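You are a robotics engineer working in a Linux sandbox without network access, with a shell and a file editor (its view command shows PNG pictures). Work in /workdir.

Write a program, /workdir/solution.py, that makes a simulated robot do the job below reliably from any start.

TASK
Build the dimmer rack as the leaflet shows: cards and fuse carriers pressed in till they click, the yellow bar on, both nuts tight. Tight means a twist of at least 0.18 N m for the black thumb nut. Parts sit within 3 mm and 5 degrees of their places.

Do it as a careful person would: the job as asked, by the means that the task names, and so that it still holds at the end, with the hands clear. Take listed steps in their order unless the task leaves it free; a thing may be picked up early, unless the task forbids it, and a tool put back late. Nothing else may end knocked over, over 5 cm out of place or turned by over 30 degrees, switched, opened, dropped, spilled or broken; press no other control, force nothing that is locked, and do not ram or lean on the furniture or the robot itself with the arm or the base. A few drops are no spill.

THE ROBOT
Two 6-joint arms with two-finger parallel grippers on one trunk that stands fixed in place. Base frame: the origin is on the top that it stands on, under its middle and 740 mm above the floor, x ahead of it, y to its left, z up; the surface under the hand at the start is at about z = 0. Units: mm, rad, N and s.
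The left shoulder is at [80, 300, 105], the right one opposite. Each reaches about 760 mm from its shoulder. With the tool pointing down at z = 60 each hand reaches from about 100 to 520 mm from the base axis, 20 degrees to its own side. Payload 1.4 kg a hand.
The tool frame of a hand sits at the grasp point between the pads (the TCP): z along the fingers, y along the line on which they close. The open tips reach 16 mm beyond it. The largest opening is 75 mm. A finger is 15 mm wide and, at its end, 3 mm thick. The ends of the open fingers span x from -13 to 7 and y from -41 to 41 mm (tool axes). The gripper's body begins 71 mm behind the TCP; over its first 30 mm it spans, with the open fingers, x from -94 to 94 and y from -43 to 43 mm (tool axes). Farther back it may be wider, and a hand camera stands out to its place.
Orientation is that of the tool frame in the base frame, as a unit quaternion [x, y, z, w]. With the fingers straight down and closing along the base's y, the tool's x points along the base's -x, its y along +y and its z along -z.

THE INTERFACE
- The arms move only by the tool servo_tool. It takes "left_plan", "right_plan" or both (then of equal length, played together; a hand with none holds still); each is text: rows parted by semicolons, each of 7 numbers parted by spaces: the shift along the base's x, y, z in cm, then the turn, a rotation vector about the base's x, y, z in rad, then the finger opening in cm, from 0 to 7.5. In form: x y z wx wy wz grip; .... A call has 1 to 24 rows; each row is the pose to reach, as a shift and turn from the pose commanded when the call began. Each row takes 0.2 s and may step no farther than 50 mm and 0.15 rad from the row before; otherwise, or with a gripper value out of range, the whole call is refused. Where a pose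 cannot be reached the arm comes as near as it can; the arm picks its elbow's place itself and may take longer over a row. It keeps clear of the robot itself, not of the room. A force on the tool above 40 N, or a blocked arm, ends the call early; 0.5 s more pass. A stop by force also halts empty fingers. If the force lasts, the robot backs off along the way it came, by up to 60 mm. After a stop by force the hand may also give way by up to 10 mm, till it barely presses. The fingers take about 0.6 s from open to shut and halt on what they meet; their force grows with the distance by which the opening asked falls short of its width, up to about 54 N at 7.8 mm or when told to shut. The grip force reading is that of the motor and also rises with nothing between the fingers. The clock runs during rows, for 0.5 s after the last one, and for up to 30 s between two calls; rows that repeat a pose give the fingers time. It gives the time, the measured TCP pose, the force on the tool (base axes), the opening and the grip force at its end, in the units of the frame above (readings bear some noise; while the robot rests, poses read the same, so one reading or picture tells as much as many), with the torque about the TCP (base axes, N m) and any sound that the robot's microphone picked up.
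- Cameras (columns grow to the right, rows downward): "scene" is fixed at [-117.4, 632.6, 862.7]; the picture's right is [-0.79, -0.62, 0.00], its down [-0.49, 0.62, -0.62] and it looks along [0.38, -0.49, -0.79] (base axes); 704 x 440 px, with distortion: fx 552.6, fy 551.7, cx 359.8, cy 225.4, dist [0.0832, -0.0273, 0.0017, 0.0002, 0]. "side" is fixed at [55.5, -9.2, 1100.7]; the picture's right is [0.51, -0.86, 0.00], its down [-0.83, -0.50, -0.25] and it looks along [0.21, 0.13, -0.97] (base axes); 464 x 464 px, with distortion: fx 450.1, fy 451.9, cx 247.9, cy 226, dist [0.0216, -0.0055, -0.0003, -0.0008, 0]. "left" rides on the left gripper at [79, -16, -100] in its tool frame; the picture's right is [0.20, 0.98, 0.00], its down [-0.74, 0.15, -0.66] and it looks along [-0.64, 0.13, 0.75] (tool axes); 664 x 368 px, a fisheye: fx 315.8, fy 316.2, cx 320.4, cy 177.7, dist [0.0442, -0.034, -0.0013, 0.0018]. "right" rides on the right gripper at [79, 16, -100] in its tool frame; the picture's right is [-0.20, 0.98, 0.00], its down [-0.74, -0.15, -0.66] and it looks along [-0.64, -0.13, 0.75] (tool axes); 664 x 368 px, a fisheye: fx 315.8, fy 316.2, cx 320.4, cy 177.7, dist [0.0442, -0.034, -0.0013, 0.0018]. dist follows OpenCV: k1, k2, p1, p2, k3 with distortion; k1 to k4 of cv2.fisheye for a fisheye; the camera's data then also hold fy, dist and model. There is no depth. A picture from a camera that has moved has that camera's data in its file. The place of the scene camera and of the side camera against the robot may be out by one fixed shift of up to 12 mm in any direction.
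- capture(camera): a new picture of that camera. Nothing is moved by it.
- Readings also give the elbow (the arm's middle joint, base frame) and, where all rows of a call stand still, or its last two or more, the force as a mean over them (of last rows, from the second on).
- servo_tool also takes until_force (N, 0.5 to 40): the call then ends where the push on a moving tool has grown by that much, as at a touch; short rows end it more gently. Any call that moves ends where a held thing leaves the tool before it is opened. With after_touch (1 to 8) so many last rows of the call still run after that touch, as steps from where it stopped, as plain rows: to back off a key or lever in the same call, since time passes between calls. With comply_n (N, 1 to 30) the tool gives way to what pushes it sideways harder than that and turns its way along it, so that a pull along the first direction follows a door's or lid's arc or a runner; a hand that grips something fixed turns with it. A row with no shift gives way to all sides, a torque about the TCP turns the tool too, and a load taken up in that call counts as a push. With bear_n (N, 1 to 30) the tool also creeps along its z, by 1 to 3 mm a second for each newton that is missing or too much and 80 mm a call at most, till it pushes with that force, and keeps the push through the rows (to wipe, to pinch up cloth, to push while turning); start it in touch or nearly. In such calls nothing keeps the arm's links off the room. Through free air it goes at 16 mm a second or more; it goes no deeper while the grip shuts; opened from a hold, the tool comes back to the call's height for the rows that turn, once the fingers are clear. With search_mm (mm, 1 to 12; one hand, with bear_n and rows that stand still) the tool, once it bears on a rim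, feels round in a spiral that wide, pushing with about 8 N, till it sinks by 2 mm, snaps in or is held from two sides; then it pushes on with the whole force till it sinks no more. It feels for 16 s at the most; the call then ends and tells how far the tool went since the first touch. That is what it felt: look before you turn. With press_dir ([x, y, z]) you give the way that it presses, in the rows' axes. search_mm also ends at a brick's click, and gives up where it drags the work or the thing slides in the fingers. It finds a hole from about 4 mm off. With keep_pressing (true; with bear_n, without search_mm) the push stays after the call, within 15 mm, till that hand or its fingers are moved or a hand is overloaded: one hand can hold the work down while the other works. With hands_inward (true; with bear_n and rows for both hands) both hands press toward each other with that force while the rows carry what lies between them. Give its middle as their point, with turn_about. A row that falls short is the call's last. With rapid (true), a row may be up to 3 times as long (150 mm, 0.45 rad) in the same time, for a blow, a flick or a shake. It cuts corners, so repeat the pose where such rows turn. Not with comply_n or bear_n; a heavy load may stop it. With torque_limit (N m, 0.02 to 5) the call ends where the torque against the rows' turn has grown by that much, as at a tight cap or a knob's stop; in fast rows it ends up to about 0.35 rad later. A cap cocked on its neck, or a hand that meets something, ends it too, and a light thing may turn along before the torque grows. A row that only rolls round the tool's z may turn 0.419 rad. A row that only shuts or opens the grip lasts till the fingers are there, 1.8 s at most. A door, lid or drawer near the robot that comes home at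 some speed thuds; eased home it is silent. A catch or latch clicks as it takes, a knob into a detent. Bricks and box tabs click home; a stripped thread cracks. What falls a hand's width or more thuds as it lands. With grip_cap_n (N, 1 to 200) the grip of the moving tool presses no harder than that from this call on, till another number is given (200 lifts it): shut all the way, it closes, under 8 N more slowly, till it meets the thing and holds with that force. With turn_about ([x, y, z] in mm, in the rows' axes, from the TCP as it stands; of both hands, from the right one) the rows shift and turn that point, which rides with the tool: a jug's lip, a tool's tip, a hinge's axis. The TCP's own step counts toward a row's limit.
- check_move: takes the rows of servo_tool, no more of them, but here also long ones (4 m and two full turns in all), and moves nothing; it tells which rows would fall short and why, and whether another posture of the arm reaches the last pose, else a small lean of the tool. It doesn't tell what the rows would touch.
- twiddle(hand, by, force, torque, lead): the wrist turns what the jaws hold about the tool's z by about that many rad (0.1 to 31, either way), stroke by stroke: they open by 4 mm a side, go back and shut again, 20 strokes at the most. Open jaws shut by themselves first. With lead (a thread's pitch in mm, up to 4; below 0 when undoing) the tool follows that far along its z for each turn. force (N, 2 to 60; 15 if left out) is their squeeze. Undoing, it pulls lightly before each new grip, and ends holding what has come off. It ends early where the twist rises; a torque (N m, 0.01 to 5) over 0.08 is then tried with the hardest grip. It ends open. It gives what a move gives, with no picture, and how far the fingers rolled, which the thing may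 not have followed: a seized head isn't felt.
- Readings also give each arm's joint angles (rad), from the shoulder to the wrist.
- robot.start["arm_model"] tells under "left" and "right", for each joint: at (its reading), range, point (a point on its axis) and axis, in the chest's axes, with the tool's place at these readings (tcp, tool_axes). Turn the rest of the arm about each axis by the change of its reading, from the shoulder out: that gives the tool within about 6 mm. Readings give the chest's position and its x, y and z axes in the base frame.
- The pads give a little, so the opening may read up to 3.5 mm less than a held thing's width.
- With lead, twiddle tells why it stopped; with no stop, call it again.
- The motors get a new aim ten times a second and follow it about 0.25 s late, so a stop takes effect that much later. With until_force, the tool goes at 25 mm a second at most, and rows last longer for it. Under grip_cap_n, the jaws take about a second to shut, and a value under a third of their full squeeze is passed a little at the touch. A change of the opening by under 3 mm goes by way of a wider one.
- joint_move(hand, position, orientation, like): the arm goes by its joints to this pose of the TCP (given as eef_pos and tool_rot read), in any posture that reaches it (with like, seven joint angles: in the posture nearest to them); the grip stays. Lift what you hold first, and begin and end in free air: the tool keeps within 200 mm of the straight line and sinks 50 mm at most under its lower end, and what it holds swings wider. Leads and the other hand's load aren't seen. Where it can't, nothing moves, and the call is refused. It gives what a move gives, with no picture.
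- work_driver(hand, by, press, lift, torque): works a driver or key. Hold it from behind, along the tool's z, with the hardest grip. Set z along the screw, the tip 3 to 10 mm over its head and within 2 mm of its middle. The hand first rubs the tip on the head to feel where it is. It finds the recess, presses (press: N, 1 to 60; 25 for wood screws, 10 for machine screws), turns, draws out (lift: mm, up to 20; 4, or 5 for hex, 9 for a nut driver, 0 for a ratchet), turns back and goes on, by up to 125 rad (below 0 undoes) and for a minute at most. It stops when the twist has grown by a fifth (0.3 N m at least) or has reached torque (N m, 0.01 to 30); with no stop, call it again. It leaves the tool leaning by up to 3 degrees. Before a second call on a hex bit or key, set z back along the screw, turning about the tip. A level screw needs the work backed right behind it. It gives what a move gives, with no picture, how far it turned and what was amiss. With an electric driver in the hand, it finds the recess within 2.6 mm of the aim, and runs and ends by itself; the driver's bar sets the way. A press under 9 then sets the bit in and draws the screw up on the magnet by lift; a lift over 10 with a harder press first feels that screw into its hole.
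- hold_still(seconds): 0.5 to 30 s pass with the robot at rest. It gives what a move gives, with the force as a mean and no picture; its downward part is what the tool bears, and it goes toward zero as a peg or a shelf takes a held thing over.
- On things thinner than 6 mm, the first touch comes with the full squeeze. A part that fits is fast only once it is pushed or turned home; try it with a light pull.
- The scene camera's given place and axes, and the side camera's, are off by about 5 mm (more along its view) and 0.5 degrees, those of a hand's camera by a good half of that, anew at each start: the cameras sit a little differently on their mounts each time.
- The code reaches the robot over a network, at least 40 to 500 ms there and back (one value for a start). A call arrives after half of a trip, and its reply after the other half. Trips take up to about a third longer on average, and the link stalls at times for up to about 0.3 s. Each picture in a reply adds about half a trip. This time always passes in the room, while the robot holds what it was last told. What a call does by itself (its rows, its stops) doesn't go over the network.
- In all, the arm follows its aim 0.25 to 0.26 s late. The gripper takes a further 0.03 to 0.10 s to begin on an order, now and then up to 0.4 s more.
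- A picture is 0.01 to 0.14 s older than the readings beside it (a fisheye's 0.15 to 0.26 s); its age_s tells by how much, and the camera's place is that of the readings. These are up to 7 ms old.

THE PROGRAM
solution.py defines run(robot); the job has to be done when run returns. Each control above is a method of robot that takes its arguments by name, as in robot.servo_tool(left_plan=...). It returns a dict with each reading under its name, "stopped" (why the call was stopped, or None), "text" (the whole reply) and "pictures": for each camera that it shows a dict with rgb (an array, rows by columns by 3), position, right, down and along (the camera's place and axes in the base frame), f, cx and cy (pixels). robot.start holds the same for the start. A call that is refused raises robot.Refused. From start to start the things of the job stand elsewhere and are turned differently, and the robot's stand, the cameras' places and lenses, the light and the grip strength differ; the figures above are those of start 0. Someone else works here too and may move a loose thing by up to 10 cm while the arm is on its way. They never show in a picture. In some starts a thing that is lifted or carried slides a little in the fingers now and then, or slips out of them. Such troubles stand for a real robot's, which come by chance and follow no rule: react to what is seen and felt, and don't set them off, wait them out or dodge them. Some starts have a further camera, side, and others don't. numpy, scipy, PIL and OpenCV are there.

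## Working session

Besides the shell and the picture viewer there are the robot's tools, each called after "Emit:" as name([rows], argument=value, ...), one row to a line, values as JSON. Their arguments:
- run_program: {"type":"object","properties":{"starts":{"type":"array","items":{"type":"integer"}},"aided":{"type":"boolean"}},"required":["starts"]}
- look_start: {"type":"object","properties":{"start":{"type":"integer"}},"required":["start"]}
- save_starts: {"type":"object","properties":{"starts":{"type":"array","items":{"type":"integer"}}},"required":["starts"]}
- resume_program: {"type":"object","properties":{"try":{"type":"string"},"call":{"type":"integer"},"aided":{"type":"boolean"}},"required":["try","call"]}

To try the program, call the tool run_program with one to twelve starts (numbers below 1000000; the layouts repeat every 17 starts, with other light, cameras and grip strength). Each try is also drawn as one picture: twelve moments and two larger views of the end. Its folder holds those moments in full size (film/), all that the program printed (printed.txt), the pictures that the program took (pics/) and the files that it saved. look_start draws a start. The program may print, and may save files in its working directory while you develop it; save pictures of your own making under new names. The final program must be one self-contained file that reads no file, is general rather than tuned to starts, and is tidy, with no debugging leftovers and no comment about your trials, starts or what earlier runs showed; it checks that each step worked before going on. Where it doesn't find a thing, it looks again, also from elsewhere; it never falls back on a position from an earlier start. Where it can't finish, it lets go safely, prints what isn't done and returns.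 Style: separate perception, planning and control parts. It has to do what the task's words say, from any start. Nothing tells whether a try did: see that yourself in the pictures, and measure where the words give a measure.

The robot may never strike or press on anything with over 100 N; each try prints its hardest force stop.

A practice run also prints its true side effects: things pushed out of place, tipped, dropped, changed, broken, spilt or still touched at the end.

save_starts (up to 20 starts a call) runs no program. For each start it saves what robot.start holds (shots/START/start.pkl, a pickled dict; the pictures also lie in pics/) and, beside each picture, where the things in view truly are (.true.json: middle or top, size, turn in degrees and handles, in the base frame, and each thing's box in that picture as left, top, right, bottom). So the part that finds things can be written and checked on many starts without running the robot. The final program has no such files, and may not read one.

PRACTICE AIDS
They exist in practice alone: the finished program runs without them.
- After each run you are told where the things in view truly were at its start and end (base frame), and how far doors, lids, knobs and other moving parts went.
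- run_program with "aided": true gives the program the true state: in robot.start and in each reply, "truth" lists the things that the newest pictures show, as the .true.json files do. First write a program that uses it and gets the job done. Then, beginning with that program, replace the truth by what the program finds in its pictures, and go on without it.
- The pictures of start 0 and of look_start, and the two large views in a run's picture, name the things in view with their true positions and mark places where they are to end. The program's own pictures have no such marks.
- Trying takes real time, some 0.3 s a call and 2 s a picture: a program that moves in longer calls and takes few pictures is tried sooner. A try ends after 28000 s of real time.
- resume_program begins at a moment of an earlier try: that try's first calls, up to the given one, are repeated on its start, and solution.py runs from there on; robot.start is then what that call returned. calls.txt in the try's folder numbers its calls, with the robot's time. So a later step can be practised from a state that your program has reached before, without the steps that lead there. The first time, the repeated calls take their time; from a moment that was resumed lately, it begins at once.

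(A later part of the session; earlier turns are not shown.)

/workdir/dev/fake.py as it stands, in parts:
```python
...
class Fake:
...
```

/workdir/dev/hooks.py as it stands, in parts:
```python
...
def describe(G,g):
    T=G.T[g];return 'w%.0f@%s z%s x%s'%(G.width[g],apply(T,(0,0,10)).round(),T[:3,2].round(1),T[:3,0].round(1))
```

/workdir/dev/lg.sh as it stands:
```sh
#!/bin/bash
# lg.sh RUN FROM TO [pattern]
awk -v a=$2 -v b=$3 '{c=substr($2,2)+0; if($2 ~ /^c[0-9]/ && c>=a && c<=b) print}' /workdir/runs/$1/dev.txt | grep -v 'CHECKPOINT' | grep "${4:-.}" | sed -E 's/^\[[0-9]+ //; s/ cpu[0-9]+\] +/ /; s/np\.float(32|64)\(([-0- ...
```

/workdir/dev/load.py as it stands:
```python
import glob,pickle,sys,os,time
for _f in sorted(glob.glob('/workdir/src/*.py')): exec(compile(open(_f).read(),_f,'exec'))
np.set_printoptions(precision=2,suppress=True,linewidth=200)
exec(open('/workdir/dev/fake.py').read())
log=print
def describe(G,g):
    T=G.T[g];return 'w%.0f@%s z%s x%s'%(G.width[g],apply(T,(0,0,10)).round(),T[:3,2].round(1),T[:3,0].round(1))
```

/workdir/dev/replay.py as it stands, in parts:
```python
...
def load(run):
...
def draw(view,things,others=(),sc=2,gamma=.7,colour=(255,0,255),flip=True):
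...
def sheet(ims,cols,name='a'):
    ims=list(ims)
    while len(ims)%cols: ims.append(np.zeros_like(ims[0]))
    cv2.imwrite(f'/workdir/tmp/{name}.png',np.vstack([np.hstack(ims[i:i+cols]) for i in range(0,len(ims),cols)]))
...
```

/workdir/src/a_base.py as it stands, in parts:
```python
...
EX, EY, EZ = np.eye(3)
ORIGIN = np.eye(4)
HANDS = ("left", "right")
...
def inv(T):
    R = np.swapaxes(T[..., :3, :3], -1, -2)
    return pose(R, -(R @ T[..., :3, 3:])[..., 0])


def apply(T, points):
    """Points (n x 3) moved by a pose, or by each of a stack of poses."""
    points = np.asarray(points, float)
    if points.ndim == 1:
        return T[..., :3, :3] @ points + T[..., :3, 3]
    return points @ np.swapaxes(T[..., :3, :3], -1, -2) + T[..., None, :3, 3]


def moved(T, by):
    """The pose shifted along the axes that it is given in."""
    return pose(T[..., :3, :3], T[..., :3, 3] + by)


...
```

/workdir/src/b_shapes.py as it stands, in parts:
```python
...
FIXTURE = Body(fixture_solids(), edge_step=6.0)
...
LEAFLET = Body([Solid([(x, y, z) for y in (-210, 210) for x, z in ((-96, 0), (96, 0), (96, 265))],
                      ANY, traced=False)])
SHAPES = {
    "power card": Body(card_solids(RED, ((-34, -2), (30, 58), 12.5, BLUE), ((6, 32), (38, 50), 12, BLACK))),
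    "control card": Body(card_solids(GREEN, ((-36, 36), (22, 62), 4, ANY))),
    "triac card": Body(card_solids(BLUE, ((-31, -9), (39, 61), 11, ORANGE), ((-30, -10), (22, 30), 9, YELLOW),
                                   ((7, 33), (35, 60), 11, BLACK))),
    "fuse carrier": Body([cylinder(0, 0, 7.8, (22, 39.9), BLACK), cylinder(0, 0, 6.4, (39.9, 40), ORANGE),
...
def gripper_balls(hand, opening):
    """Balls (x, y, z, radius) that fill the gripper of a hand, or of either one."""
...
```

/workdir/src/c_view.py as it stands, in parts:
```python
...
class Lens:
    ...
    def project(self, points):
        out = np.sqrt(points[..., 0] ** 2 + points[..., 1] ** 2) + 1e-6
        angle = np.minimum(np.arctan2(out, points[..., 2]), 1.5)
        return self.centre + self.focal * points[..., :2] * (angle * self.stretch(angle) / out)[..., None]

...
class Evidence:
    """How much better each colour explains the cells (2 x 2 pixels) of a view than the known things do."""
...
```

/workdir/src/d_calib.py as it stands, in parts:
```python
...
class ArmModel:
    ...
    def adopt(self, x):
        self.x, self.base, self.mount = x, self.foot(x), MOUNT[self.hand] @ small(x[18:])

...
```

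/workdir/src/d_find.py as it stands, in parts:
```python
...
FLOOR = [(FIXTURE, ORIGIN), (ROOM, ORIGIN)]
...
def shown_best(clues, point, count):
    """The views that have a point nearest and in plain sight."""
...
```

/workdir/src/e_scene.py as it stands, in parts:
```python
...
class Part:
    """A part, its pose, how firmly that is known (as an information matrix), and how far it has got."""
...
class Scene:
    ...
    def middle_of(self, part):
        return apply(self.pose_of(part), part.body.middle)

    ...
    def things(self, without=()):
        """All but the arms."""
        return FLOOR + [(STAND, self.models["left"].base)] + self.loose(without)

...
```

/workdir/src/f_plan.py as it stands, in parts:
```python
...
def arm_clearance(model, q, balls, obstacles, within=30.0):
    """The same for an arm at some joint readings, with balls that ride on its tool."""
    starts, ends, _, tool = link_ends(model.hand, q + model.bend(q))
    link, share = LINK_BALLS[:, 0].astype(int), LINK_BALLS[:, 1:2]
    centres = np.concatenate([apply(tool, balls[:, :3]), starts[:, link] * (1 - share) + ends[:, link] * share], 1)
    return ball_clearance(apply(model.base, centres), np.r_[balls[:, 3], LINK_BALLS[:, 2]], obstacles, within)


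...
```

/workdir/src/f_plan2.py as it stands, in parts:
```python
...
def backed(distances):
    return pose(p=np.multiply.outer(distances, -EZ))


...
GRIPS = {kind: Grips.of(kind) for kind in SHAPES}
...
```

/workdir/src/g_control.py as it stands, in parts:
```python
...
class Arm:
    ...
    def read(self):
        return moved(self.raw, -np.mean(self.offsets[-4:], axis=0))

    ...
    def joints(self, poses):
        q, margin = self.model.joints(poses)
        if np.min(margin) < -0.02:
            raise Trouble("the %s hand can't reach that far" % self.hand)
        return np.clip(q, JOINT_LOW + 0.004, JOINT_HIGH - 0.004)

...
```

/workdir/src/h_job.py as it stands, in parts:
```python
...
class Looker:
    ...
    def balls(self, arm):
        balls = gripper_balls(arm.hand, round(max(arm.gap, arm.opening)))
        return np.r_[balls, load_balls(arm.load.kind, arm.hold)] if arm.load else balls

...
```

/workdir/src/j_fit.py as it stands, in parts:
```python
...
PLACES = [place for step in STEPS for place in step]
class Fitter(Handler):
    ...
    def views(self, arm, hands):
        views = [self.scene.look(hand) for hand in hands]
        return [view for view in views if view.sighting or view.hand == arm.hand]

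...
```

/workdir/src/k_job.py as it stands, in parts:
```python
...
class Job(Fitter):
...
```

```bash
cd /workdir; cat > dev/point.py <<'E'
exec(open('/workdir/dev/replay.py').read())
def checkpoint(*a): pass
def true_near(*a): return ''
def at(run,call):
    D=pickle.load(open(f'/workdir/runs/{run}/dev.pkl','rb'));n=max(k for k in D['points'] if k<=call);S=D['points'][n]
    job=Job(Fake(0));sc=job.scene
    for h,m in sc.models.items():
        d=S['models'][h];m.stand=d['stand'];m.sightings=list(d['sightings']);m.finger_sighting=d['finger_sighting'];m.adopt(d['x'])
    sc.leaflet=[(LEAFLET,T) for T in S['leaflet']];sc.white=S['white'];sc.parts=[];sc.rng.bit_generator.state=S['rng']
    for d in S['parts']:
        p=Part(d['kind'],d['T'],d['information']);vars(p).update(d);p.place=next((q for q in PLACES if q.name==d['place']),None);sc.parts.append(p)
    for h,a in sc.arms.items():
        vars(a).update(S['arms'][h]);a.load=None if a.load is None else sc.parts[a.load];a.robot.T[h]=a.aim
    return job,sc,D
def nearest(sc,p): return min(sc.parts,key=lambda q:np.linalg.norm(sc.middle_of(q)[:2]-p[:2]))
def truth_parts(D,call,sc):
    t=[c[2]['truth'] for c in D['calls'][:call] if c[2].get('truth')][-1];B=sc.models['left'].stand
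    return [(x['name'],apply(B,np.array(x['centre'])).round(),x['yaw'],x['tilt']) for x in t]
E
cat > tmp/q1.py <<'E'
exec(open('/workdir/dev/point.py').read())
for run,call,p in (('020_start2',269,(141,215)),('020_start6',100,(137,227)),('020_start9',129,(76,-246))):
    job,sc,D=at(run,call);part=nearest(sc,np.array(p));G=GRIPS[part.kind]
    print('==',run,part.kind,sc.middle_of(part),'axes x',part.T[:3,0],'y',part.T[:3,1],'z',part.T[:3,2],'leaflet',sc.leaflet[0][1][:3,3], 'base',sc.models['left'].base[:3,3])
    obs=sc.things([part]);names=['fix','room','stand','leaf']+[q.kind for q in sc.parts if q is not part]
    for h in HANDS:
        m=sc.models[h];tools=part.T@G.T;balls=gripper_balls(None,10.)[::5]
        aloft=(tools[:,2,:3]@balls[:,:3].T+tools[:,2,3:]-balls[:,3]).min(axis=1)>0
        q,mg=m.joints(tools);mg2=m.joints(tools@backed(45))[1];mg3=m.joints(moved(tools,40*EZ))[1]
        print(h,len(tools),'aloft',aloft.sum(),'reach',(aloft&(mg>.025)).sum(),'back',(aloft&(mg>.025)&(mg2>.025)).sum(),'lift',(aloft&(mg>.025)&(mg2>.025)&(mg3>.025)).sum())
        k=0
        for g in np.flatnonzero(aloft)[np.argsort(-mg[aloft])][:60]:
            b=gripper_balls(h,G.width[g]+16)
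            r=[arm_clearance(m,q[g:g+1],b,[o],15.)[0] for o in obs]
            if min(r)>-4 and k<10: k+=1;print('  ',describe(G,g),'zw',tools[g,:3,2],'mg %.2f %.2f %.2f'%(mg[g],mg2[g],mg3[g]),q[g],[(n,round(float(x),1)) for n,x in zip(names,r) if x<4])
E
python3 tmp/q1.py
```

```text
== 020_start2 triac card [140.92 215.43  18.61] axes x [-0.05  1.    0.03] y [ 0.02 -0.03  1.  ] z [ 1.    0.05 -0.02] leaflet [294.33  73.26   0.  ] base [-368.77  -11.37   -4.03]
left 407 aloft 32 reach 9 back 0 lift 0
   w2@[-41.  10.  79.] z[-0.3 -1.   0. ] x[-1.   0.3  0. ] zw [-0.01 -0.23 -0.97] mg 0.20 -0.02 0.01 [-0.08  0.94 -0.72  1.33 -0.19 -1.67] []
   w2@[-25.  10.  79.] z[-0.3 -1.   0. ] x[-1.   0.3  0. ] zw [-0.01 -0.23 -0.97] mg 0.19 -0.03 0.01 [-0.04  0.94 -0.71  1.34 -0.19 -1.64] []
   w2@[46. 10. 79.] z[-0.3 -1.   0. ] x[-1.   0.3  0. ] zw [-0.01 -0.23 -0.97] mg 0.14 -0.12 -0.06 [ 0.1   0.96 -0.75  1.4  -0.19 -1.49] []
   w2@[46. 10. 79.] z[-0.3 -1.   0. ] x[ 1.  -0.3  0. ] zw [-0.01 -0.23 -0.97] mg 0.09 -0.25 -0.20 [-0.07  0.96 -0.83  1.44 -0.19  1.47] []
   w2@[45. 10. 79.] z[ 0. -1.  0.] x[-1.  0.  0.] zw [-0.02  0.03 -1.  ] mg 0.09 -0.26 -0.15 [ 0.01  0.95 -0.8   1.44  0.07 -1.58] []
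   w2@[-25.  10.  79.] z[-0.3 -1.   0. ] x[ 1.  -0.3  0. ] zw [-0.01 -0.23 -0.97] mg 0.06 -0.31 -0.30 [-0.22  1.04 -0.99  1.47 -0.19  1.33] []
   w2@[-26.  10.  79.] z[ 0. -1.  0.] x[-1.  0.  0.] zw [-0.02  0.03 -1.  ] mg 0.05 -0.26 -0.25 [-0.14  1.   -0.89  1.48  0.06 -1.73] []
   w2@[-42.  10.  79.] z[ 0. -1.  0.] x[-1.  0.  0.] zw [-0.02  0.03 -1.  ] mg 0.03 -0.31 -0.25 [-0.17  1.03 -0.94  1.5   0.06 -1.76] []
   w2@[45. 10. 79.] z[ 0. -1.  0.] x[ 1.  0. -0.] zw [-0.02  0.03 -1.  ] mg 0.03 -0.32 -0.25 [-0.17  1.03 -0.94  1.51  0.07  1.38] []
   w2@[44. 10. 79.] z[ 0.3 -1.   0. ] x[-1.  -0.3  0. ] zw [-0.03  0.28 -0.96] mg -0.00 -0.32 -0.29 [-0.09  1.   -0.91  1.53  0.33 -1.68] []
right 407 aloft 32 reach 0 back 0 lift 0
== 020_start6 power card [137.35 227.39  21.81] axes x [0.12 0.99 0.  ] y [ 0.32 -0.04  0.95] z [ 0.94 -0.11 -0.32] leaflet [282.08  16.36   0.  ] base [-379.12  -16.73   -3.8 ]
left 410 aloft 81 reach 41 back 33 lift 33
right 410 aloft 81 reach 15 back 15 lift 15
== 020_start9 control card [  75.84 -246.4    34.98] axes x [ 0.65  0.67 -0.36] y [-0.39 -0.11 -0.91] z [-0.65  0.74  0.19] leaflet [282.53 -28.44   0.  ] base [-376.64   85.61   -4.98]
left 288 aloft 154 reach 45 back 45 lift 43
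right 288 aloft 154 reach 100 back 83 lift 83
```

```bash
cd /workdir; cat > tmp/v4.py <<'E'
exec(open('/workdir/dev/replay.py').read())
# v4.py RUN:view,view ...
ims=[]
for a in sys.argv[1:]:
    run,nums=a.split(':');sc,views,D=load(run)
    for n in map(int,nums.split(',')):
        v=views[n];v.camera=v.camera0
        th=[(SHAPES[a],T) for a,T in v.parts]
        ims.append(draw(v,th+[(FIXTURE,ORIGIN)],sc=1.2,gamma=.7))
sheet(ims,2)
E
python3 tmp/v4.py 020_start2:80,81 020_start6:31,32
```

```text
(no output)
```

View /workdir/tmp/a.png

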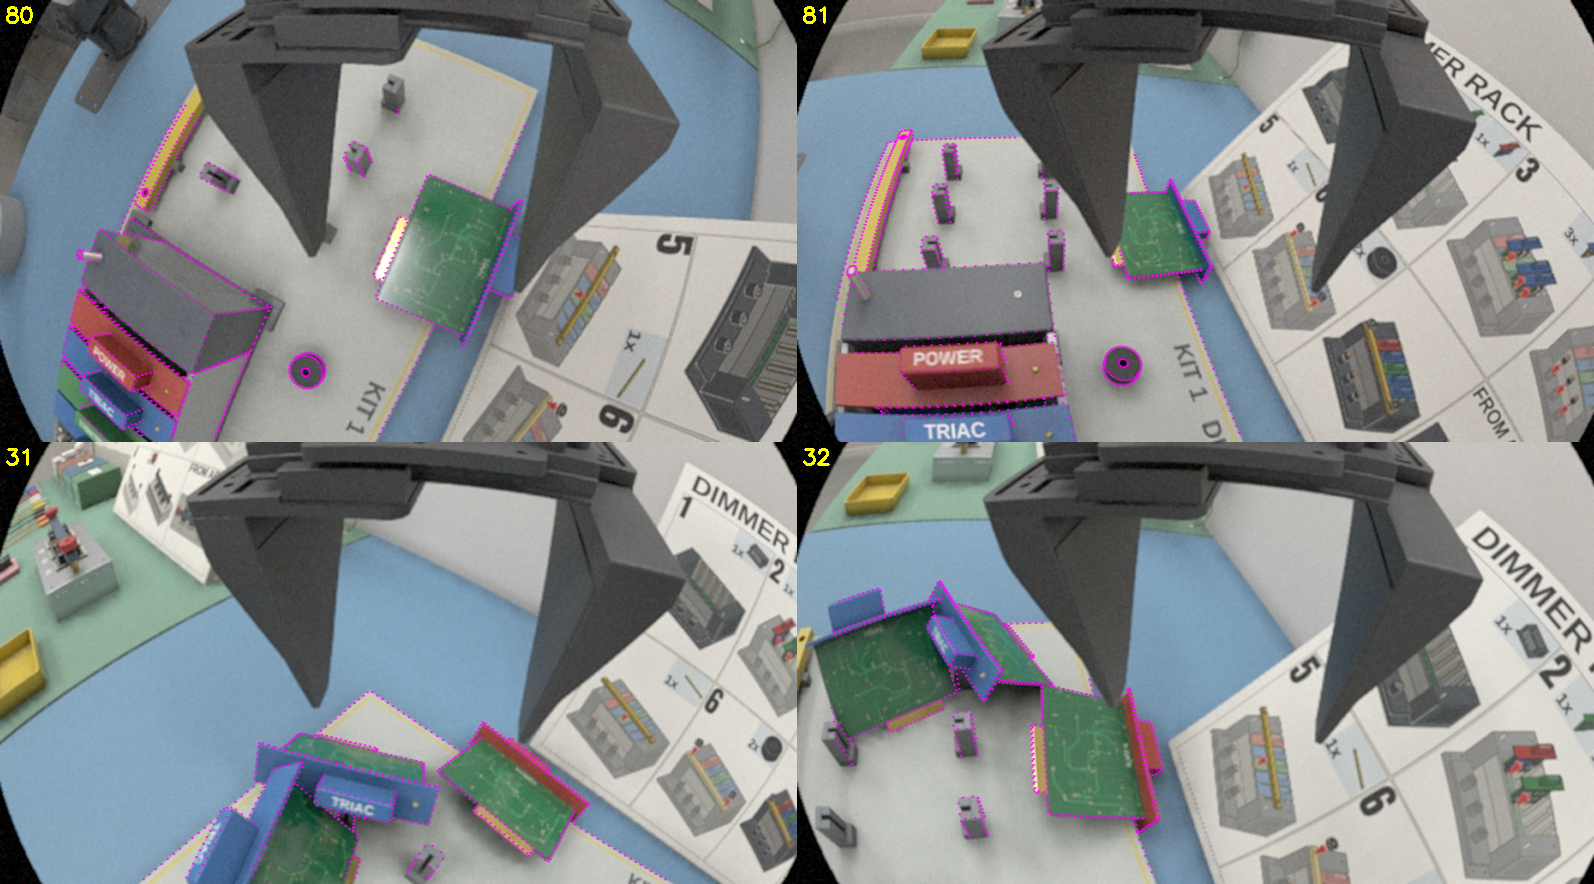

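```bash
cd /workdir; cat > tmp/q1.py <<'E'
exec(open('/workdir/dev/point.py').read())
for run,call,p in (('020_start6',100,(137,227)),('020_start9',129,(76,-246)),('020_start9',170,(-21,313)),('020_start9',170,(-147,-99))):
    job,sc,D=at(run,call);part=nearest(sc,np.array(p));G=GRIPS[part.kind]
    print('==',run,part.kind,sc.middle_of(part),'axes x',part.T[:3,0],'y',part.T[:3,1],'z',part.T[:3,2],'leaflet',sc.leaflet[0][1][:3,3], 'base',sc.models['left'].base[:3,3])
    obs=sc.things([part]);names=['fix','room','stand','leaf']+[q.kind for q in sc.parts if q is not part]
    for h in HANDS:
        m=sc.models[h];tools=part.T@G.T;balls=gripper_balls(None,10.)[::5]
        aloft=(tools[:,2,:3]@balls[:,:3].T+tools[:,2,3:]-balls[:,3]).min(axis=1)>0
        q,mg=m.joints(tools);mg2=m.joints(tools@backed(45))[1];mg3=m.joints(moved(tools,40*EZ))[1]
        rows=[]
        for g in np.flatnonzero(aloft&(mg>-.3)):
            b=gripper_balls(h,G.width[g]+16)
            r=[arm_clearance(m,q[g:g+1],b,[o],15.)[0] for o in obs]
            rows.append((-min(min(r),3,30*mg[g]),g,r))
        for _,g,r in sorted(rows)[:5]: print(' ',h,describe(G,g),'zw',tools[g,:3,2],'mg %.2f %.2f %.2f'%(mg[g],mg2[g],mg3[g]),q[g],[(n,round(float(x),1)) for n,x in zip(names,r) if x<4])
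E
python3 tmp/q1.py; python3 - <<'E'
exec(open('/workdir/dev/replay.py').read())
sc,views,D=load('020_start9')
parts=[(SHAPES[a],T) for a,T in views[19].parts]
ims=[]
for p in ((76,-246,35),(-21,313,40),(-147,-99,35)):
    cl=[Evidence(v,FLOOR) for v in views[:18]]
    for c in shown_best(cl,np.array(p,float),3):
        v=c.view;im=draw(v,parts+[(FIXTURE,ORIGIN)],sc=2,flip=False);u=v.lens.project(apply(inv(v.camera),np.array(p,float)))
        ims.append(cv2.getRectSubPix(im,(420,360),tuple(float(x) for x in u*2))[::-1,::-1].copy())
sheet(ims,3)
E
```

```text
== 020_start6 power card [137.35 227.39  21.81] axes x [0.12 0.99 0.  ] y [ 0.32 -0.04  0.95] z [ 0.94 -0.11 -0.32] leaflet [282.08  16.36   0.  ] base [-379.12  -16.73   -3.8 ]
  left w2@[25.  0. 16.] z[0.7 0.  0.7] x[-0.7  0.   0.7] zw [ 0.75  0.62 -0.22] mg 0.30 0.15 0.30 [-0.36  0.41  1.   -0.94  1.   -1.76] [('fix', -9.7), ('triac card', 3.9)]
  left w2@[40.  0. 16.] z[0. 0. 1.] x[1. 0. 0.] zw [ 0.94 -0.11 -0.32] mg 0.35 0.19 0.38 [-0.14  0.36  1.13 -1.14  0.01  1.53] [('fix', -12.3), ('triac card', -10.5), ('triac card', -8.9)]
  left w2@[24.  0. 16.] z[0.5 0.  0.9] x[-0.9  0.   0.5] zw [ 0.88  0.4  -0.27] mg 0.37 0.24 0.40 [-0.22  0.36  1.11 -1.1   0.61 -1.65] [('fix', -11.6), ('triac card', -13.3), ('triac card', -3.6)]
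  left w2@[41.  0. 16.] z[0.7 0.  0.7] x[-0.7  0.   0.7] zw [ 0.75  0.62 -0.22] mg 0.34 0.22 0.34 [-0.31  0.42  1.02 -1.    0.95 -1.72] [('fix', -13.6), ('triac card', -5.2), ('triac card', -4.9)]
  left w2@[24.  0. 16.] z[0. 0. 1.] x[1. 0. 0.] zw [ 0.94 -0.11 -0.32] mg 0.36 0.19 0.38 [-0.2   0.36  1.12 -1.13  0.07  1.51] [('fix', -13.2), ('triac card', -14.4), ('triac card', -4.2)]
  right w2@[24.  0. 16.] z[0.5 0.  0.9] x[-0.9  0.   0.5] zw [ 0.88  0.4  -0.27] mg 0.10 0.61 0.04 [ 1.15  1.35 -0.95 -0.07 -0.7  -1.18] [('fix', -11.6), ('triac card', -13.3), ('triac card', -3.6)]
  right w2@[40.  0. 16.] z[0.3 0.  1. ] x[ 1.   0.  -0.3] zw [ 0.94  0.15 -0.31] mg -0.03 -0.08 -0.03 [ 1.11  1.25 -0.76 -0.   -0.9   2.06] [('fix', -17.4), ('triac card', -12.8), ('triac card', -4.3)]
  right w2@[40.  0. 16.] z[0.5 0.  0.9] x[-0.9  0.   0.5] zw [ 0.88  0.4  -0.27] mg -0.25 0.60 -0.31 [ 1.16  1.54 -1.34  0.13 -0.71 -1.18] [('fix', -11.2), ('triac card', -18.6), ('triac card', -7.2)]
  right w2@[24.  0. 16.] z[0.3 0.  1. ] x[ 1.   0.  -0.3] zw [ 0.94  0.15 -0.31] mg -0.02 -0.08 -0.02 [ 1.1   1.16 -0.58 -0.1  -0.89  2.05] [('fix', -28.4), ('triac card', -11.9)]
  right w2@[-43.   0.  20.] z[0.5 0.  0.9] x[-0.9  0.   0.5] zw [ 0.88  0.4  -0.27] mg 0.69 0.64 0.70 [ 1.1   1.02 -0.26 -0.43 -0.66 -1.2 ] [('fix', -34.0)]
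== 020_start9 control card [  75.84 -246.4    34.98] axes x [ 0.65  0.67 -0.36] y [-0.39 -0.11 -0.91] z [-0.65  0.74  0.19] leaflet [282.53 -28.44   0.  ] base [-376.64   85.61   -4.98]
  left w11@[ 2.  0. 90.] z[ 0.6  0.  -0.8] x[-0.8  0.  -0.6] zw [ 0.92 -0.14 -0.38] mg -0.30 -0.37 -0.30 [-1.2   1.22 -0.83  0.33  0.93 -2.36] [('fix', -13.4), ('fuse carrier', -1.4)]
  left w43@[10. -0. 91.] z[ 0.   0.2 -1. ] x[-0.   1.   0.2] zw [ 0.57 -0.74 -0.35] mg 1.00 1.00 1.00 [-1.01  0.99 -0.43 -0.19  0.09 -0.46] [('fix', -17.8), ('room', -6.5)]
  left w11@[10.  0. 90.] z[ 0.6  0.  -0.8] x[-0.8  0.  -0.6] zw [ 0.92 -0.14 -0.38] mg -0.29 -0.36 -0.29 [-1.19  1.19 -0.78  0.28  0.92 -2.35] [('fix', -18.8), ('fuse carrier', -4.2)]
  left w11@[ 9.  0. 92.] z[ 0.6  0.  -0.8] x[-0.8  0.  -0.6] zw [ 0.92 -0.14 -0.38] mg -0.29 -0.36 -0.29 [-1.19  1.19 -0.77  0.28  0.92 -2.35] [('fix', -19.1), ('fuse carrier', -4.9)]
  left w43@[10. -0. 91.] z[ 0.   0.3 -0.9] x[-0.   0.9  0.3] zw [ 0.47 -0.73 -0.49] mg 0.78 1.00 0.16 [-0.98  1.08 -0.74  0.18 -0.01 -0.45] [('fix', -24.0)]
  right w2@[-43.   0.  20.] z[1.  0.  0.3] x[-0.3  0.   1. ] zw [ 0.46  0.84 -0.3 ] mg 0.12 -0.10 0.12 [-0.61  0.92 -0.22  1.29  1.23 -0.15] [('room', 1.6)]
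  right w2@[-43. -10.  79.] z[0.3 1.  0. ] x[-1.   0.3  0. ] zw [-0.21  0.07 -0.97] mg -0.09 -0.33 -0.26 [-0.03  0.73 -0.5   1.62  0.05 -0.86] []
  right w2@[-27. -10.  79.] z[0.3 1.  0. ] x[-1.   0.3  0. ] zw [-0.21  0.07 -0.97] mg -0.10 -0.36 -0.28 [-0.01  0.78 -0.56  1.64  0.05 -0.83] []
  right w2@[-43. -10.  79.] z[0.3 1.  0. ] x[ 1.  -0.3  0. ] zw [-0.21  0.07 -0.97] mg -0.14 -0.18 -0.14 [-0.2   0.48 -0.13  1.52  0.01  2.12] []
  right w11@[18.  0. 90.] z[ 0.9  0.  -0.5] x[-0.5  0.  -0.9] zw [ 0.89  0.21 -0.41] mg 0.22 0.10 0.28 [ 0.09  0.14  1.25 -0.9   0.12 -1.73] [('fix', -4.5), ('fuse carrier', -3.3)]
== 020_start9 triac card [-21.28 313.32  40.19] axes x [-0.66 -0.58  0.47] y [0.49 0.13 0.86] z [-0.56  0.8   0.2 ] leaflet [282.53 -28.44   0.  ] base [-376.61   85.31   -4.94]
  left w11@[ 3.  0. 92.] z[-0.3  0.  -0.9] x[ 0.9  0.  -0.3] zw [ 0.76 -0.55 -0.35] mg 0.13 0.21 0.21 [ 0.52 -0.03  1.35 -0.53 -1.01 -1.29] []
  left w11@[ 2.  0. 90.] z[-0.3  0.  -0.9] x[ 0.9  0.  -0.3] zw [ 0.76 -0.55 -0.35] mg 0.13 0.21 0.21 [ 0.51 -0.02  1.35 -0.55 -1.01 -1.31] []
  left w11@[11.  0. 92.] z[-0.3  0.  -0.9] x[ 0.9  0.  -0.3] zw [ 0.76 -0.55 -0.35] mg 0.11 0.21 0.19 [ 0.52 -0.09  1.38 -0.5  -1.01 -1.3 ] []
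  left w11@[10.  0. 90.] z[-0.3  0.  -0.9] x[ 0.9  0.  -0.3] zw [ 0.76 -0.55 -0.35] mg 0.11 0.20 0.19 [ 0.51 -0.08  1.38 -0.52 -1.   -1.32] []
  left w43@[10.  1. 91.] z[ 0.  -0.8 -0.6] x[ 0.  -0.6  0.8] zw [-0.01 -0.62 -0.79] mg 0.38 0.17 0.23 [ 0.12  0.22  0.34  1.15 -0.63  0.89] []
  right w11@[ 4.  0. 90.] z[-1.   0.  -0.2] x[ 0.2  0.  -1. ] zw [ 0.75  0.43 -0.49] mg 0.67 0.63 0.67 [ 1.33  0.97 -0.49  0.27 -0.68 -1.04] []
  right w11@[ 2.  0. 90.] z[-1.   0.  -0.2] x[ 0.2  0.  -1. ] zw [ 0.75  0.43 -0.49] mg 0.67 0.63 0.67 [ 1.33  0.98 -0.5   0.27 -0.68 -1.04] []
  right w11@[ 0.  0. 90.] z[-1.   0.  -0.2] x[ 0.2  0.  -1. ] zw [ 0.75  0.43 -0.49] mg 0.67 0.63 0.67 [ 1.33  0.99 -0.5   0.27 -0.68 -1.04] []
  right w11@[-3.  0. 89.] z[-1.   0.  -0.2] x[ 0.2  0.  -1. ] zw [ 0.75  0.43 -0.49] mg 0.68 0.64 0.68 [ 1.32  1.   -0.52  0.27 -0.67 -1.04] []
  right w11@[ 4.  0. 90.] z[-1.  0. -0.] x[ 0.  0. -1.] zw [ 0.66  0.58 -0.47] mg 0.84 0.81 0.84 [ 1.3   0.85 -0.21 -0.01 -0.51 -1.12] []
== 020_start9 triac card [-147.3   -99.3    35.24] axes x [0.05 0.9  0.43] y [-0.37 -0.39  0.85] z [ 0.93 -0.2   0.31] leaflet [282.53 -28.44   0.  ] base [-376.61   85.31   -4.94]
  left w2@[39.  0. 16.] z[-0.7  0.   0.7] x[-0.7  0.  -0.7] zw [ 0.62 -0.78 -0.09] mg 0.10 0.01 0.30 [-1.36  0.5   1.04 -1.43  0.47 -1.1 ] [('room', -3.4), ('triac card', -4.9), ('nut', -4.9)]
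  left w2@[43.  0. 20.] z[-0.7  0.   0.7] x[-0.7  0.  -0.7] zw [ 0.62 -0.78 -0.09] mg 0.11 0.03 0.31 [-1.34  0.48  1.04 -1.42  0.45 -1.09] [('room', -0.4), ('triac card', -6.3), ('nut', -1.9)]
  left w2@[39.  0. 24.] z[-0.7  0.   0.7] x[-0.7  0.  -0.7] zw [ 0.62 -0.78 -0.09] mg 0.12 0.04 0.32 [-1.33  0.49  1.02 -1.41  0.44 -1.09] [('room', -1.0), ('triac card', -9.3), ('nut', -2.5)]
  left w11@[20.  0. 91.] z[-0.9  0.  -0.3] x[ 0.3  0.  -0.9] zw [-0.37 -0.78 -0.51] mg 0.45 0.41 0.44 [-0.86  0.73 -0.15  0.4  -0.9  -0.57] [('fix', -11.1), ('triac card', -5.0)]
  left w2@[43.  0. 40.] z[-0.5  0.   0.9] x[-0.9  0.  -0.5] zw [ 0.78 -0.63  0.05] mg -0.13 -0.25 0.05 [-1.42  0.65  0.95 -1.65  0.75 -1.01] [('room', -11.3), ('triac card', -2.6), ('nut', -7.8)]
  right w43@[10.  1. 90.] z[ 0. -1. -0.] x[ 0.  0. -1.] zw [ 0.37  0.39 -0.85] mg 0.58 0.67 0.72 [ 0.22 -0.37  0.9   0.64  0.3   0.35] []
  right w43@[10. -2. 90.] z[ 0. -1. -0.] x[ 0.  0. -1.] zw [ 0.37  0.39 -0.85] mg 0.58 0.67 0.72 [ 0.22 -0.36  0.9   0.62  0.3   0.35] []
  right w43@[10. -5. 90.] z[ 0. -1. -0.] x[ 0.  0. -1.] zw [ 0.37  0.39 -0.85] mg 0.57 0.66 0.71 [ 0.23 -0.35  0.91  0.6   0.29  0.35] [('fix', 3.3)]
  right w2@[-41.  10.  79.] z[-0.3 -1.   0. ] x[ 1.  -0.3  0. ] zw [ 0.34  0.14 -0.93] mg 0.25 0.30 0.25 [ 0.04 -0.62  1.11  0.8   0.12  1.73] []
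  right w2@[-41.  10.  79.] z[-0.3 -1.   0. ] x[-1.   0.3  0. ] zw [ 0.34  0.14 -0.93] mg 0.52 0.55 0.60 [ 0.55 -0.45  0.96  0.76 -0.06 -0.94] []
```

View /workdir/tmp/a.png

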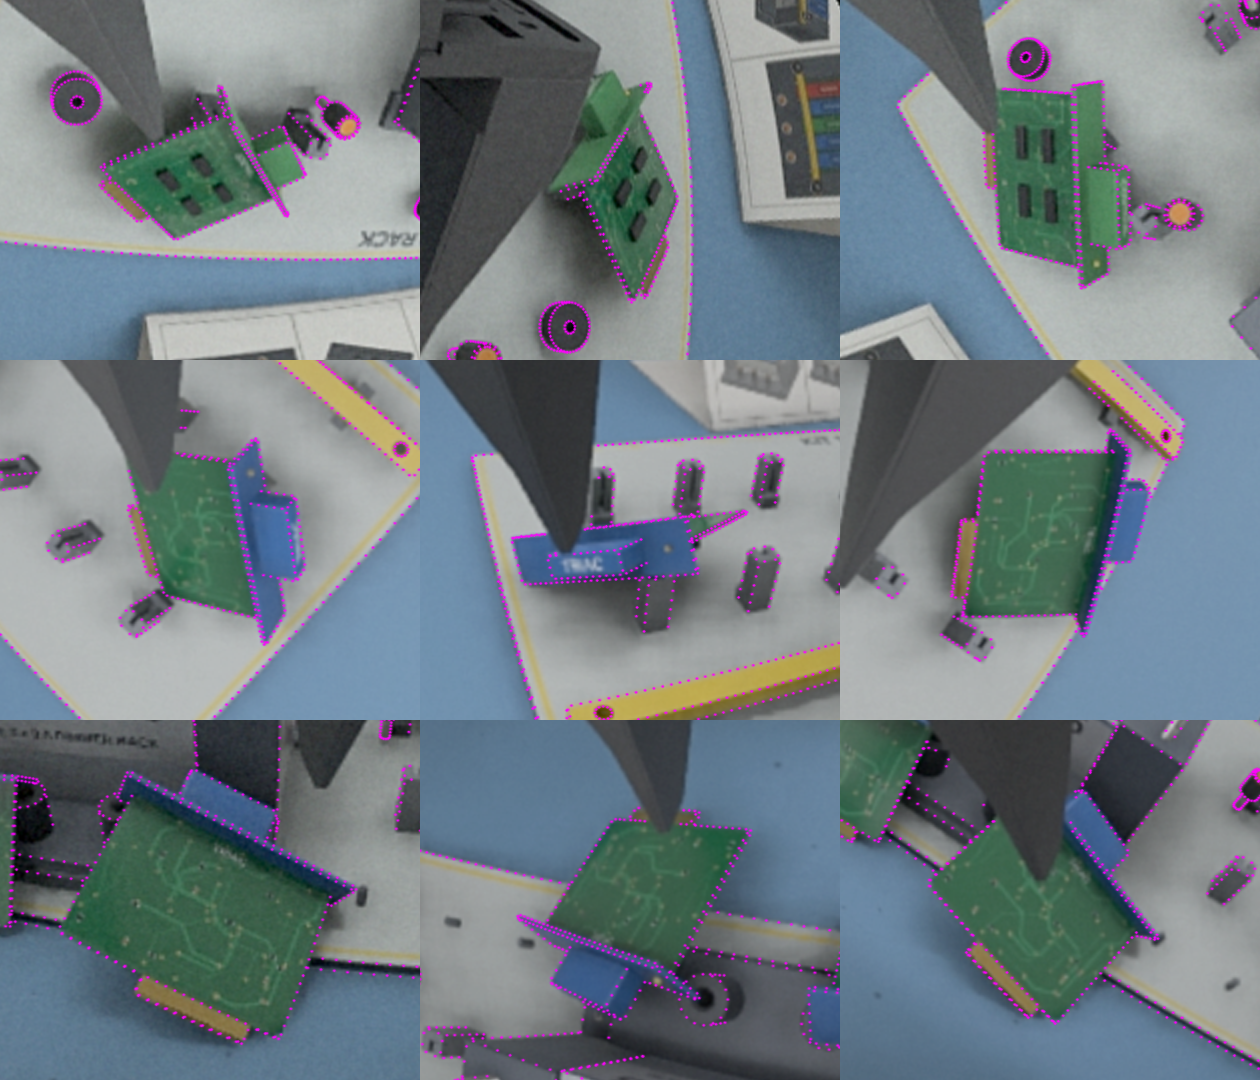

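```bash
cd /workdir; W=220 dev/lg.sh 020_start11 45 112 | grep -v 'found [tbnf]\|look ' | head -90
```

```text
c45 v16 right {'15} t 115.4 F [0.3, 0.2, 0.08] Mz 0.01 gap 75.0 0.0 
c47 v17 right {'14} t 119.4 F [0.75, -0.33, 0.67] Mz -0.05 gap 75.0 0.1 
c49 v18 right {'11} t 122.6 F [0.2, -1.1, -0.7] Mz 0.01 gap 75.0 0.1 
c49 v18 found power card [-234.78 325.24 13.19] tilt 89 gain 2.33 share 0.89
c49 v18 found control card [-229.69 -57.55 8.9 ] tilt 81 gain 2.35 share 0.84
c49 v18 route control card [-229.69 -57.55 8.9 ] pick right lay the control card in slot 3 cost 7.1 w2@[-26. 10. 79.] z[ 0. -1. 0.] x[ 1. 0. -0.] False [-285.65 60. 32.78]
c50 v18 right {'21} t 144.0 F [-0.3, 0.3, 0.5] Mz 0.05 gap 18.3 0.1 {'right hand out of reach, approached as far as the arm can': "row 18 (row 18: the arm would meet the robot's body; short by 9.0 mm and 0.05 rad)"}
c51 v19 locate control card gain 2.43 share 0.92 cells 2827 by [ 0.06 0.22 0.42 0.11 -0.14 -0.06]
c51 v19 strays [('control card', 2.43, 2828), ('fuse carrier', 0.0, 0)]
c52 v19 right {'4, 'until_force': 12} t 146.5 F [-0.3, 0.9, 0.6] Mz -0.02 gap 18.3 0.0 
c52 v19 settle [10.24 6.99 13.37]
c53 v19 right {'8} t 148.2 F [0.1, -1.6, 0.1] Mz -0.03 gap 18.3 0.0 {'right hand out of reach, approached as far as the arm can': "row 5 (row 5: the arm would meet the robot's body; short by 6.0 mm and 0.03 rad)"}
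c53 v19 settle [5.09 4.11 7.64]
c54 v19 right {'6} t 149.3 F [0.7, -0.3, 1.0] Mz -0.01 gap 18.3 0.1 {'right hand out of reach, approached as far as the arm can': "row 2 (row 2: the arm would meet the robot's body; short by 4.0 mm and 0.03 rad)"}
c54 v19 settle [5.09 4.11 7.54]
c55 v19 right {'6} t 150.4 F [0.8, 0.2, -0.1] Mz 0.01 gap 18.3 0.1 {'right hand out of reach, approached as far as the arm can': "row 2 (row 2: the arm would meet the robot's body; short by 4.0 mm and 0.03 rad)"}
c56 v19 right {'6, 'until_force': 12} t 151.5 F [-0.4, -0.6, 0.4] Mz -0.01 gap 18.3 0.0 {'right hand out of reach, approached as far as the arm can': "row 2 (row 2: the arm would meet the robot's body; short by 7.0 mm an
c56 v19 settle [ 7.78 5.47 27.3 ]
c57 v19 right {'6} t 152.4 F [0.2, 0.6, -0.5] Mz -0.03 gap 18.3 0.1 {'right hand out of reach, approached as far as the arm can': "row 1 (row 1: the arm would meet the robot's body; short by 3.0 mm and 0.01 rad)"}
c57 v19 settle [ 7.78 5.47 27.3 ]
c58 v19 right {'6} t 153.3 F [0.1, 0.0, -0.2] Mz 0.01 gap 18.3 0.1 {'right hand out of reach, approached as far as the arm can': "row 1 (row 1: the arm would meet the robot's body; short by 4.0 mm and 0.01 rad)"}
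c58 v19 settle [ 7.78 5.37 27.3 ]
c59 v19 right {'6} t 154.2 F [-0.1, 0.3, 0.2] Mz -0.04 gap 18.3 0.0 {'right hand out of reach, approached as far as the arm can': "row 1 (row 1: the arm would meet the robot's body; short by 4.0 mm and 0.01 rad)"}
c60 v19 right {'2} t 155.5 F [0.04, 0.42, 0.15] Mz -0.05 gap 0.0 38.7 
c60 v19 gripped control card width 2.0 gap 0.0 off [ -2.13 -4.97 -28.32 1.84 -1.58 3.26]
c61 v19 right {'2} t 156.8 F [0.2, 0.09, 0.2] Mz -0.02 gap 18.0 0.1 
c62 v19 right {'9} t 159.2 F [0.0, 0.0, -0.6] Mz -0.01 gap 18.0 0.0 
c62 v19 TROUBLE the fingers didn't get the control card
c63 v19 right {'24} t 164.9 F [0.0, 0.31, -0.92] Mz 0.01 gap 74.7 0.0 
c65 v20 right {'16} t 168.4 F [-1.0, 1.3, -1.4] Mz 0.0 gap 74.7 0.0 {'right hand out of reach, approached as far as the arm can': 'row 11 (row 11: joint 4 at its end (1 is at the shoulder); short by 21.0 mm and 0.08 rad)
c67 v21 right {'24} t 171.8 F [-0.1, 0.2, -0.2] Mz -0.01 gap 74.7 0.0 {'right hand out of reach, approached as far as the arm can': 'row 11 (row 11: joint 4 at its end (1 is at the shoulder); short by 14.0 mm and 0.12 ra
c68 v21 right {'2} t 172.9 F [0.4, 0.46, -0.01] Mz -0.05 gap 74.7 0.0 
c69 v22 locate control card gain 2.41 share 0.89 cells 2954 by [-0.2 0.2 -0.76 -0.77 0.16 -0.28]
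c69 v22 locate fuse carrier gain 1.67 share 0.86 cells 82 by [-0.03 0.03 0.49 -0.69 -0.08 1.38]
c69 v22 route control card [-229.37 -57.25 9.26] pick right lay the control card in slot 3 cost 6.9 w2@[-42. 10. 79.] z[ 0. -1. 0.] x[ 1. 0. -0.] False [-262.63 56.74 32.78]
c70 v22 right {'17} t 178.6 F [0.8, 0.2, 0.9] Mz -0.02 gap 17.4 0.1 stopped in row 14 (right hand): the force on the tool passed its limit at 40 N (the readings are from after the stop) 
c70 v22 TROUBLE the right arm was stopped on its way
c71 v22 right {'16} t 182.7 F [1.25, -0.23, 0.02] Mz -0.02 gap 74.7 0.1 
c73 v23 right {'12} t 186.4 F [0.16, -0.09, 0.13] Mz 0.02 gap 74.7 0.1 
c75 v24 right {'13} t 190.4 F [0.8, 1.4, -2.0] Mz -0.03 gap 74.7 0.0 
c76 v24 left {'19} t 194.9 F [-0.31, -0.22, 0.23] Mz 0.05 gap 75.0 0.1 
c77 v25 locate triac card gain 2.32 share 0.90 cells 5089 by [-0.16 0.03 0.16 0.37 -0.28 0.37]
c77 v25 locate triac card gain 2.12 share 0.86 cells 3527 by [ 0.12 -0.06 0.48 0. -0.25 0.15]
c77 v25 route control card [-229.37 -57.25 9.26] pick right lay the control card in slot 3 cost 6.9 w2@[-42. 10. 79.] z[ 0. -1. 0.] x[ 1. 0. -0.] False [-268.54 138.34 32.78]
c78 v25 right {'21} t 202.0 F [0.13, 0.16, 0.72] Mz -0.02 gap 17.7 0.0 
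c79 v26 locate control card gain 2.44 share 0.91 cells 3260 by [ 0.51 0.07 0.7 0.19 0.02 -0.08]
c79 v26 strays [('control card', 2.44, 3260), ('fuse carrier', 0.0, 0)]
c80 v26 right {'4, 'until_force': 12} t 203.7 F [0.9, -0.6, 0.2] Mz 0.0 gap 17.7 0.0 {'right hand out of reach, approached as far as the arm can': "row 2 (row 2: the arm would meet the robot's body; short by 10.0 mm and 
c80 v26 settle [ 4.21 1.98 18.06]
c81 v26 right {'5} t 204.6 F [0.8, 0.0, 0.1] Mz -0.01 gap 17.7 0.1 {'right hand out of reach, approached as far as the arm can': "row 1 (row 1: the arm would meet the robot's body; short by 3.0 mm and 0.0 rad)"}
c81 v26 settle [ 4.21 1.98 18.06]
c82 v26 right {'5} t 205.5 F [-0.4, -0.2, -0.7] Mz 0.01 gap 17.7 0.1 {'right hand out of reach, approached as far as the arm can': "row 1 (row 1: the arm would meet the robot's body; short by 4.0 mm and 0.0 rad)"}
c82 v26 settle [ 4.11 1.99 17.97]
c83 v26 right {'5} t 206.3 F [-0.1, 0.2, 1.0] Mz 0.03 gap 17.7 0.0 {'right hand out of reach, approached as far as the arm can': "row 1 (row 1: the arm would meet the robot's body; short by 3.0 mm and 0.0 rad)"}
c84 v26 right {'7, 'until_force': 12} t 207.4 F [0.4, -0.1, -0.7] Mz -0.01 gap 17.7 0.2 {'right hand out of reach, approached as far as the arm can': "row 2 (row 2: the arm would meet the robot's body; short by 5.0 mm an
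c84 v26 settle [ 7.13 3.22 37.69]
c85 v26 right {'7} t 208.3 F [1.1, -0.3, 0.1] Mz -0.02 gap 17.7 0.1 {'right hand out of reach, approached as far as the arm can': "row 1 (row 1: the arm would meet the robot's body; short by 4.0 mm and 0.0 rad)"}
c85 v26 settle [ 7.13 3.22 37.69]
c86 v26 right {'7} t 209.2 F [0.1, 0.0, 0.5] Mz -0.03 gap 17.7 0.0 {'right hand out of reach, approached as far as the arm can': "row 1 (row 1: the arm would meet the robot's body; short by 4.0 mm and 0.0 rad)"}
c86 v26 settle [ 7.13 3.22 37.69]
c87 v26 right {'7} t 210.1 F [1.0, -0.6, -0.9] Mz -0.02 gap 17.7 0.2 {'right hand out of reach, approached as far as the arm can': "row 1 (row 1: the arm would meet the robot's body; short by 4.0 mm and 0.0 rad)"}
c88 v26 right {'2} t 211.4 F [-0.05, 0.34, 0.25] Mz 0.02 gap 0.0 42.6 
c88 v26 gripped control card width 2.0 gap 0.0 off [ 0.26 -1.7 -37.18 -0.52 -0.02 -0.05]
c89 v26 right {'2} t 212.7 F [0.03, 0.1, 0.17] Mz 0.01 gap 18.0 0.0 
c90 v26 right {'9} t 214.6 F [-0.6, -0.8, -1.2] Mz -0.02 gap 18.0 0.1 {'right hand out of reach, approached as far as the arm can': 'row 6 (row 6: joint 4 at its end (1 is at the shoulder); short by 7.0 mm and 0.0 rad)'}
c90 v26 TROUBLE the fingers didn't get the control card
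c91 v26 right {'12} t 217.9 F [-0.11, 0.34, -0.15] Mz -0.02 gap 74.7 0.0 
c93 v27 right {'24} t 223.9 F [0.1, 0.2, 0.3] Mz 0.01 gap 74.7 0.1 
c94 v27 right {'6} t 225.8 F [-0.09, 0.2, -0.1] Mz 0.03 gap 74.7 0.1 
c96 v28 left {'21} t 231.2 F [0.43, -0.05, 0.05] Mz 0.02 gap 75.0 0.1 
c97 v29 locate control card gain 2.40 share 0.88 cells 3805 by [-0.63 0.44 -0.54 0.3 -0.18 -0.12]
c97 v29 locate fuse carrier gain 1.69 share 0.84 cells 198 by [-0.39 -0.29 -0.77 -0.95 0.48 -2.04]
c97 v29 route control card [-229.49 -57.17 9.8 ] pick right lay the control card in slot 3 cost 6.8 w2@[-42. 10. 79.] z[ 0. -1. 0.] x[ 1. 0. -0.] False [-195. 174.63 32.78]
c98 v29 left {'16} t 237.1 F [0.3, -1.2, -0.6] Mz -0.02 gap 75.0 0.1 
c99 v29 right {'24} t 242.6 F [-0.8, -0.7, 0.5] Mz -0.01 gap 18.3 0.1 
c100 v29 right {'12} t 245.7 F [0.32, 0.23, 0.45] Mz 0.0 gap 18.3 0.1 
c101 v30 locate control card gain 2.43 share 0.91 cells 2783 by [ 0.71 -0.27 0.56 -0.27 0.21 0.12]
c101 v30 strays [('control card', 2.43, 2783), ('fuse carrier', 0.0, 0)]
c102 v30 right {'4, 'until_force': 12} t 248.0 F [-0.3, 0.6, 1.5] Mz 0.01 gap 18.3 0.0 {'right hand out of reach, approached as far as the arm can': "row 3 (row 3: the arm would meet the robot's body; short by 6.0 mm and
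c102 v30 settle [ 3.41 2.53 17.18]
c103 v30 right {'5} t 249.1 F [0.3, 0.2, 0.2] Mz 0.0 gap 18.3 0.0 {'right hand out of reach, approached as far as the arm can': "row 2 (row 2: the arm would meet the robot's body; short by 9.0 mm and 0.0 rad)"}
c103 v30 settle [ 3.01 2.33 17.28]
c104 v30 right {'5} t 250.2 F [0.5, 0.4, 0.7] Mz 0.0 gap 18.3 0.1 {'right hand out of reach, approached as far as the arm can': "row 2 (row 2: the arm would meet the robot's body; short by 8.0 mm and 0.0 rad)"}
c104 v30 settle [ 2.91 2.33 17.28]
c105 v30 right {'5} t 251.3 F [0.0, 0.3, 0.5] Mz 0.0 gap 18.3 0.0 {'right hand out of reach, approached as far as the arm can': "row 2 (row 2: the arm would meet the robot's body; short by 9.0 mm and 0.0 rad)"}
c106 v30 right {'7, 'until_force': 12} t 252.4 F [0.1, -0.5, -0.2] Mz 0.02 gap 18.3 0.1 {'right hand out of reach, approached as far as the arm can': "row 2 (row 2: the arm would meet the robot's body; short by 6.0 mm an
c106 v30 settle [ 5.92 3.65 36.91]
c107 v30 right {'7} t 253.3 F [0.6, 0.8, 0.6] Mz 0.02 gap 18.3 0.1 {'right hand out of reach, approached as far as the arm can': "row 1 (row 1: the arm would meet the robot's body; short by 4.0 mm and 0.0 rad)"}
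c107 v30 settle [ 5.92 3.65 36.91]
c108 v30 right {'7} t 254.2 F [0.2, 0.7, 0.1] Mz 0.03 gap 18.3 0.1 {'right hand out of reach, approached as far as the arm can': "row 1 (row 1: the arm would meet the robot's body; short by 4.0 mm and 0.0 rad)"}
```

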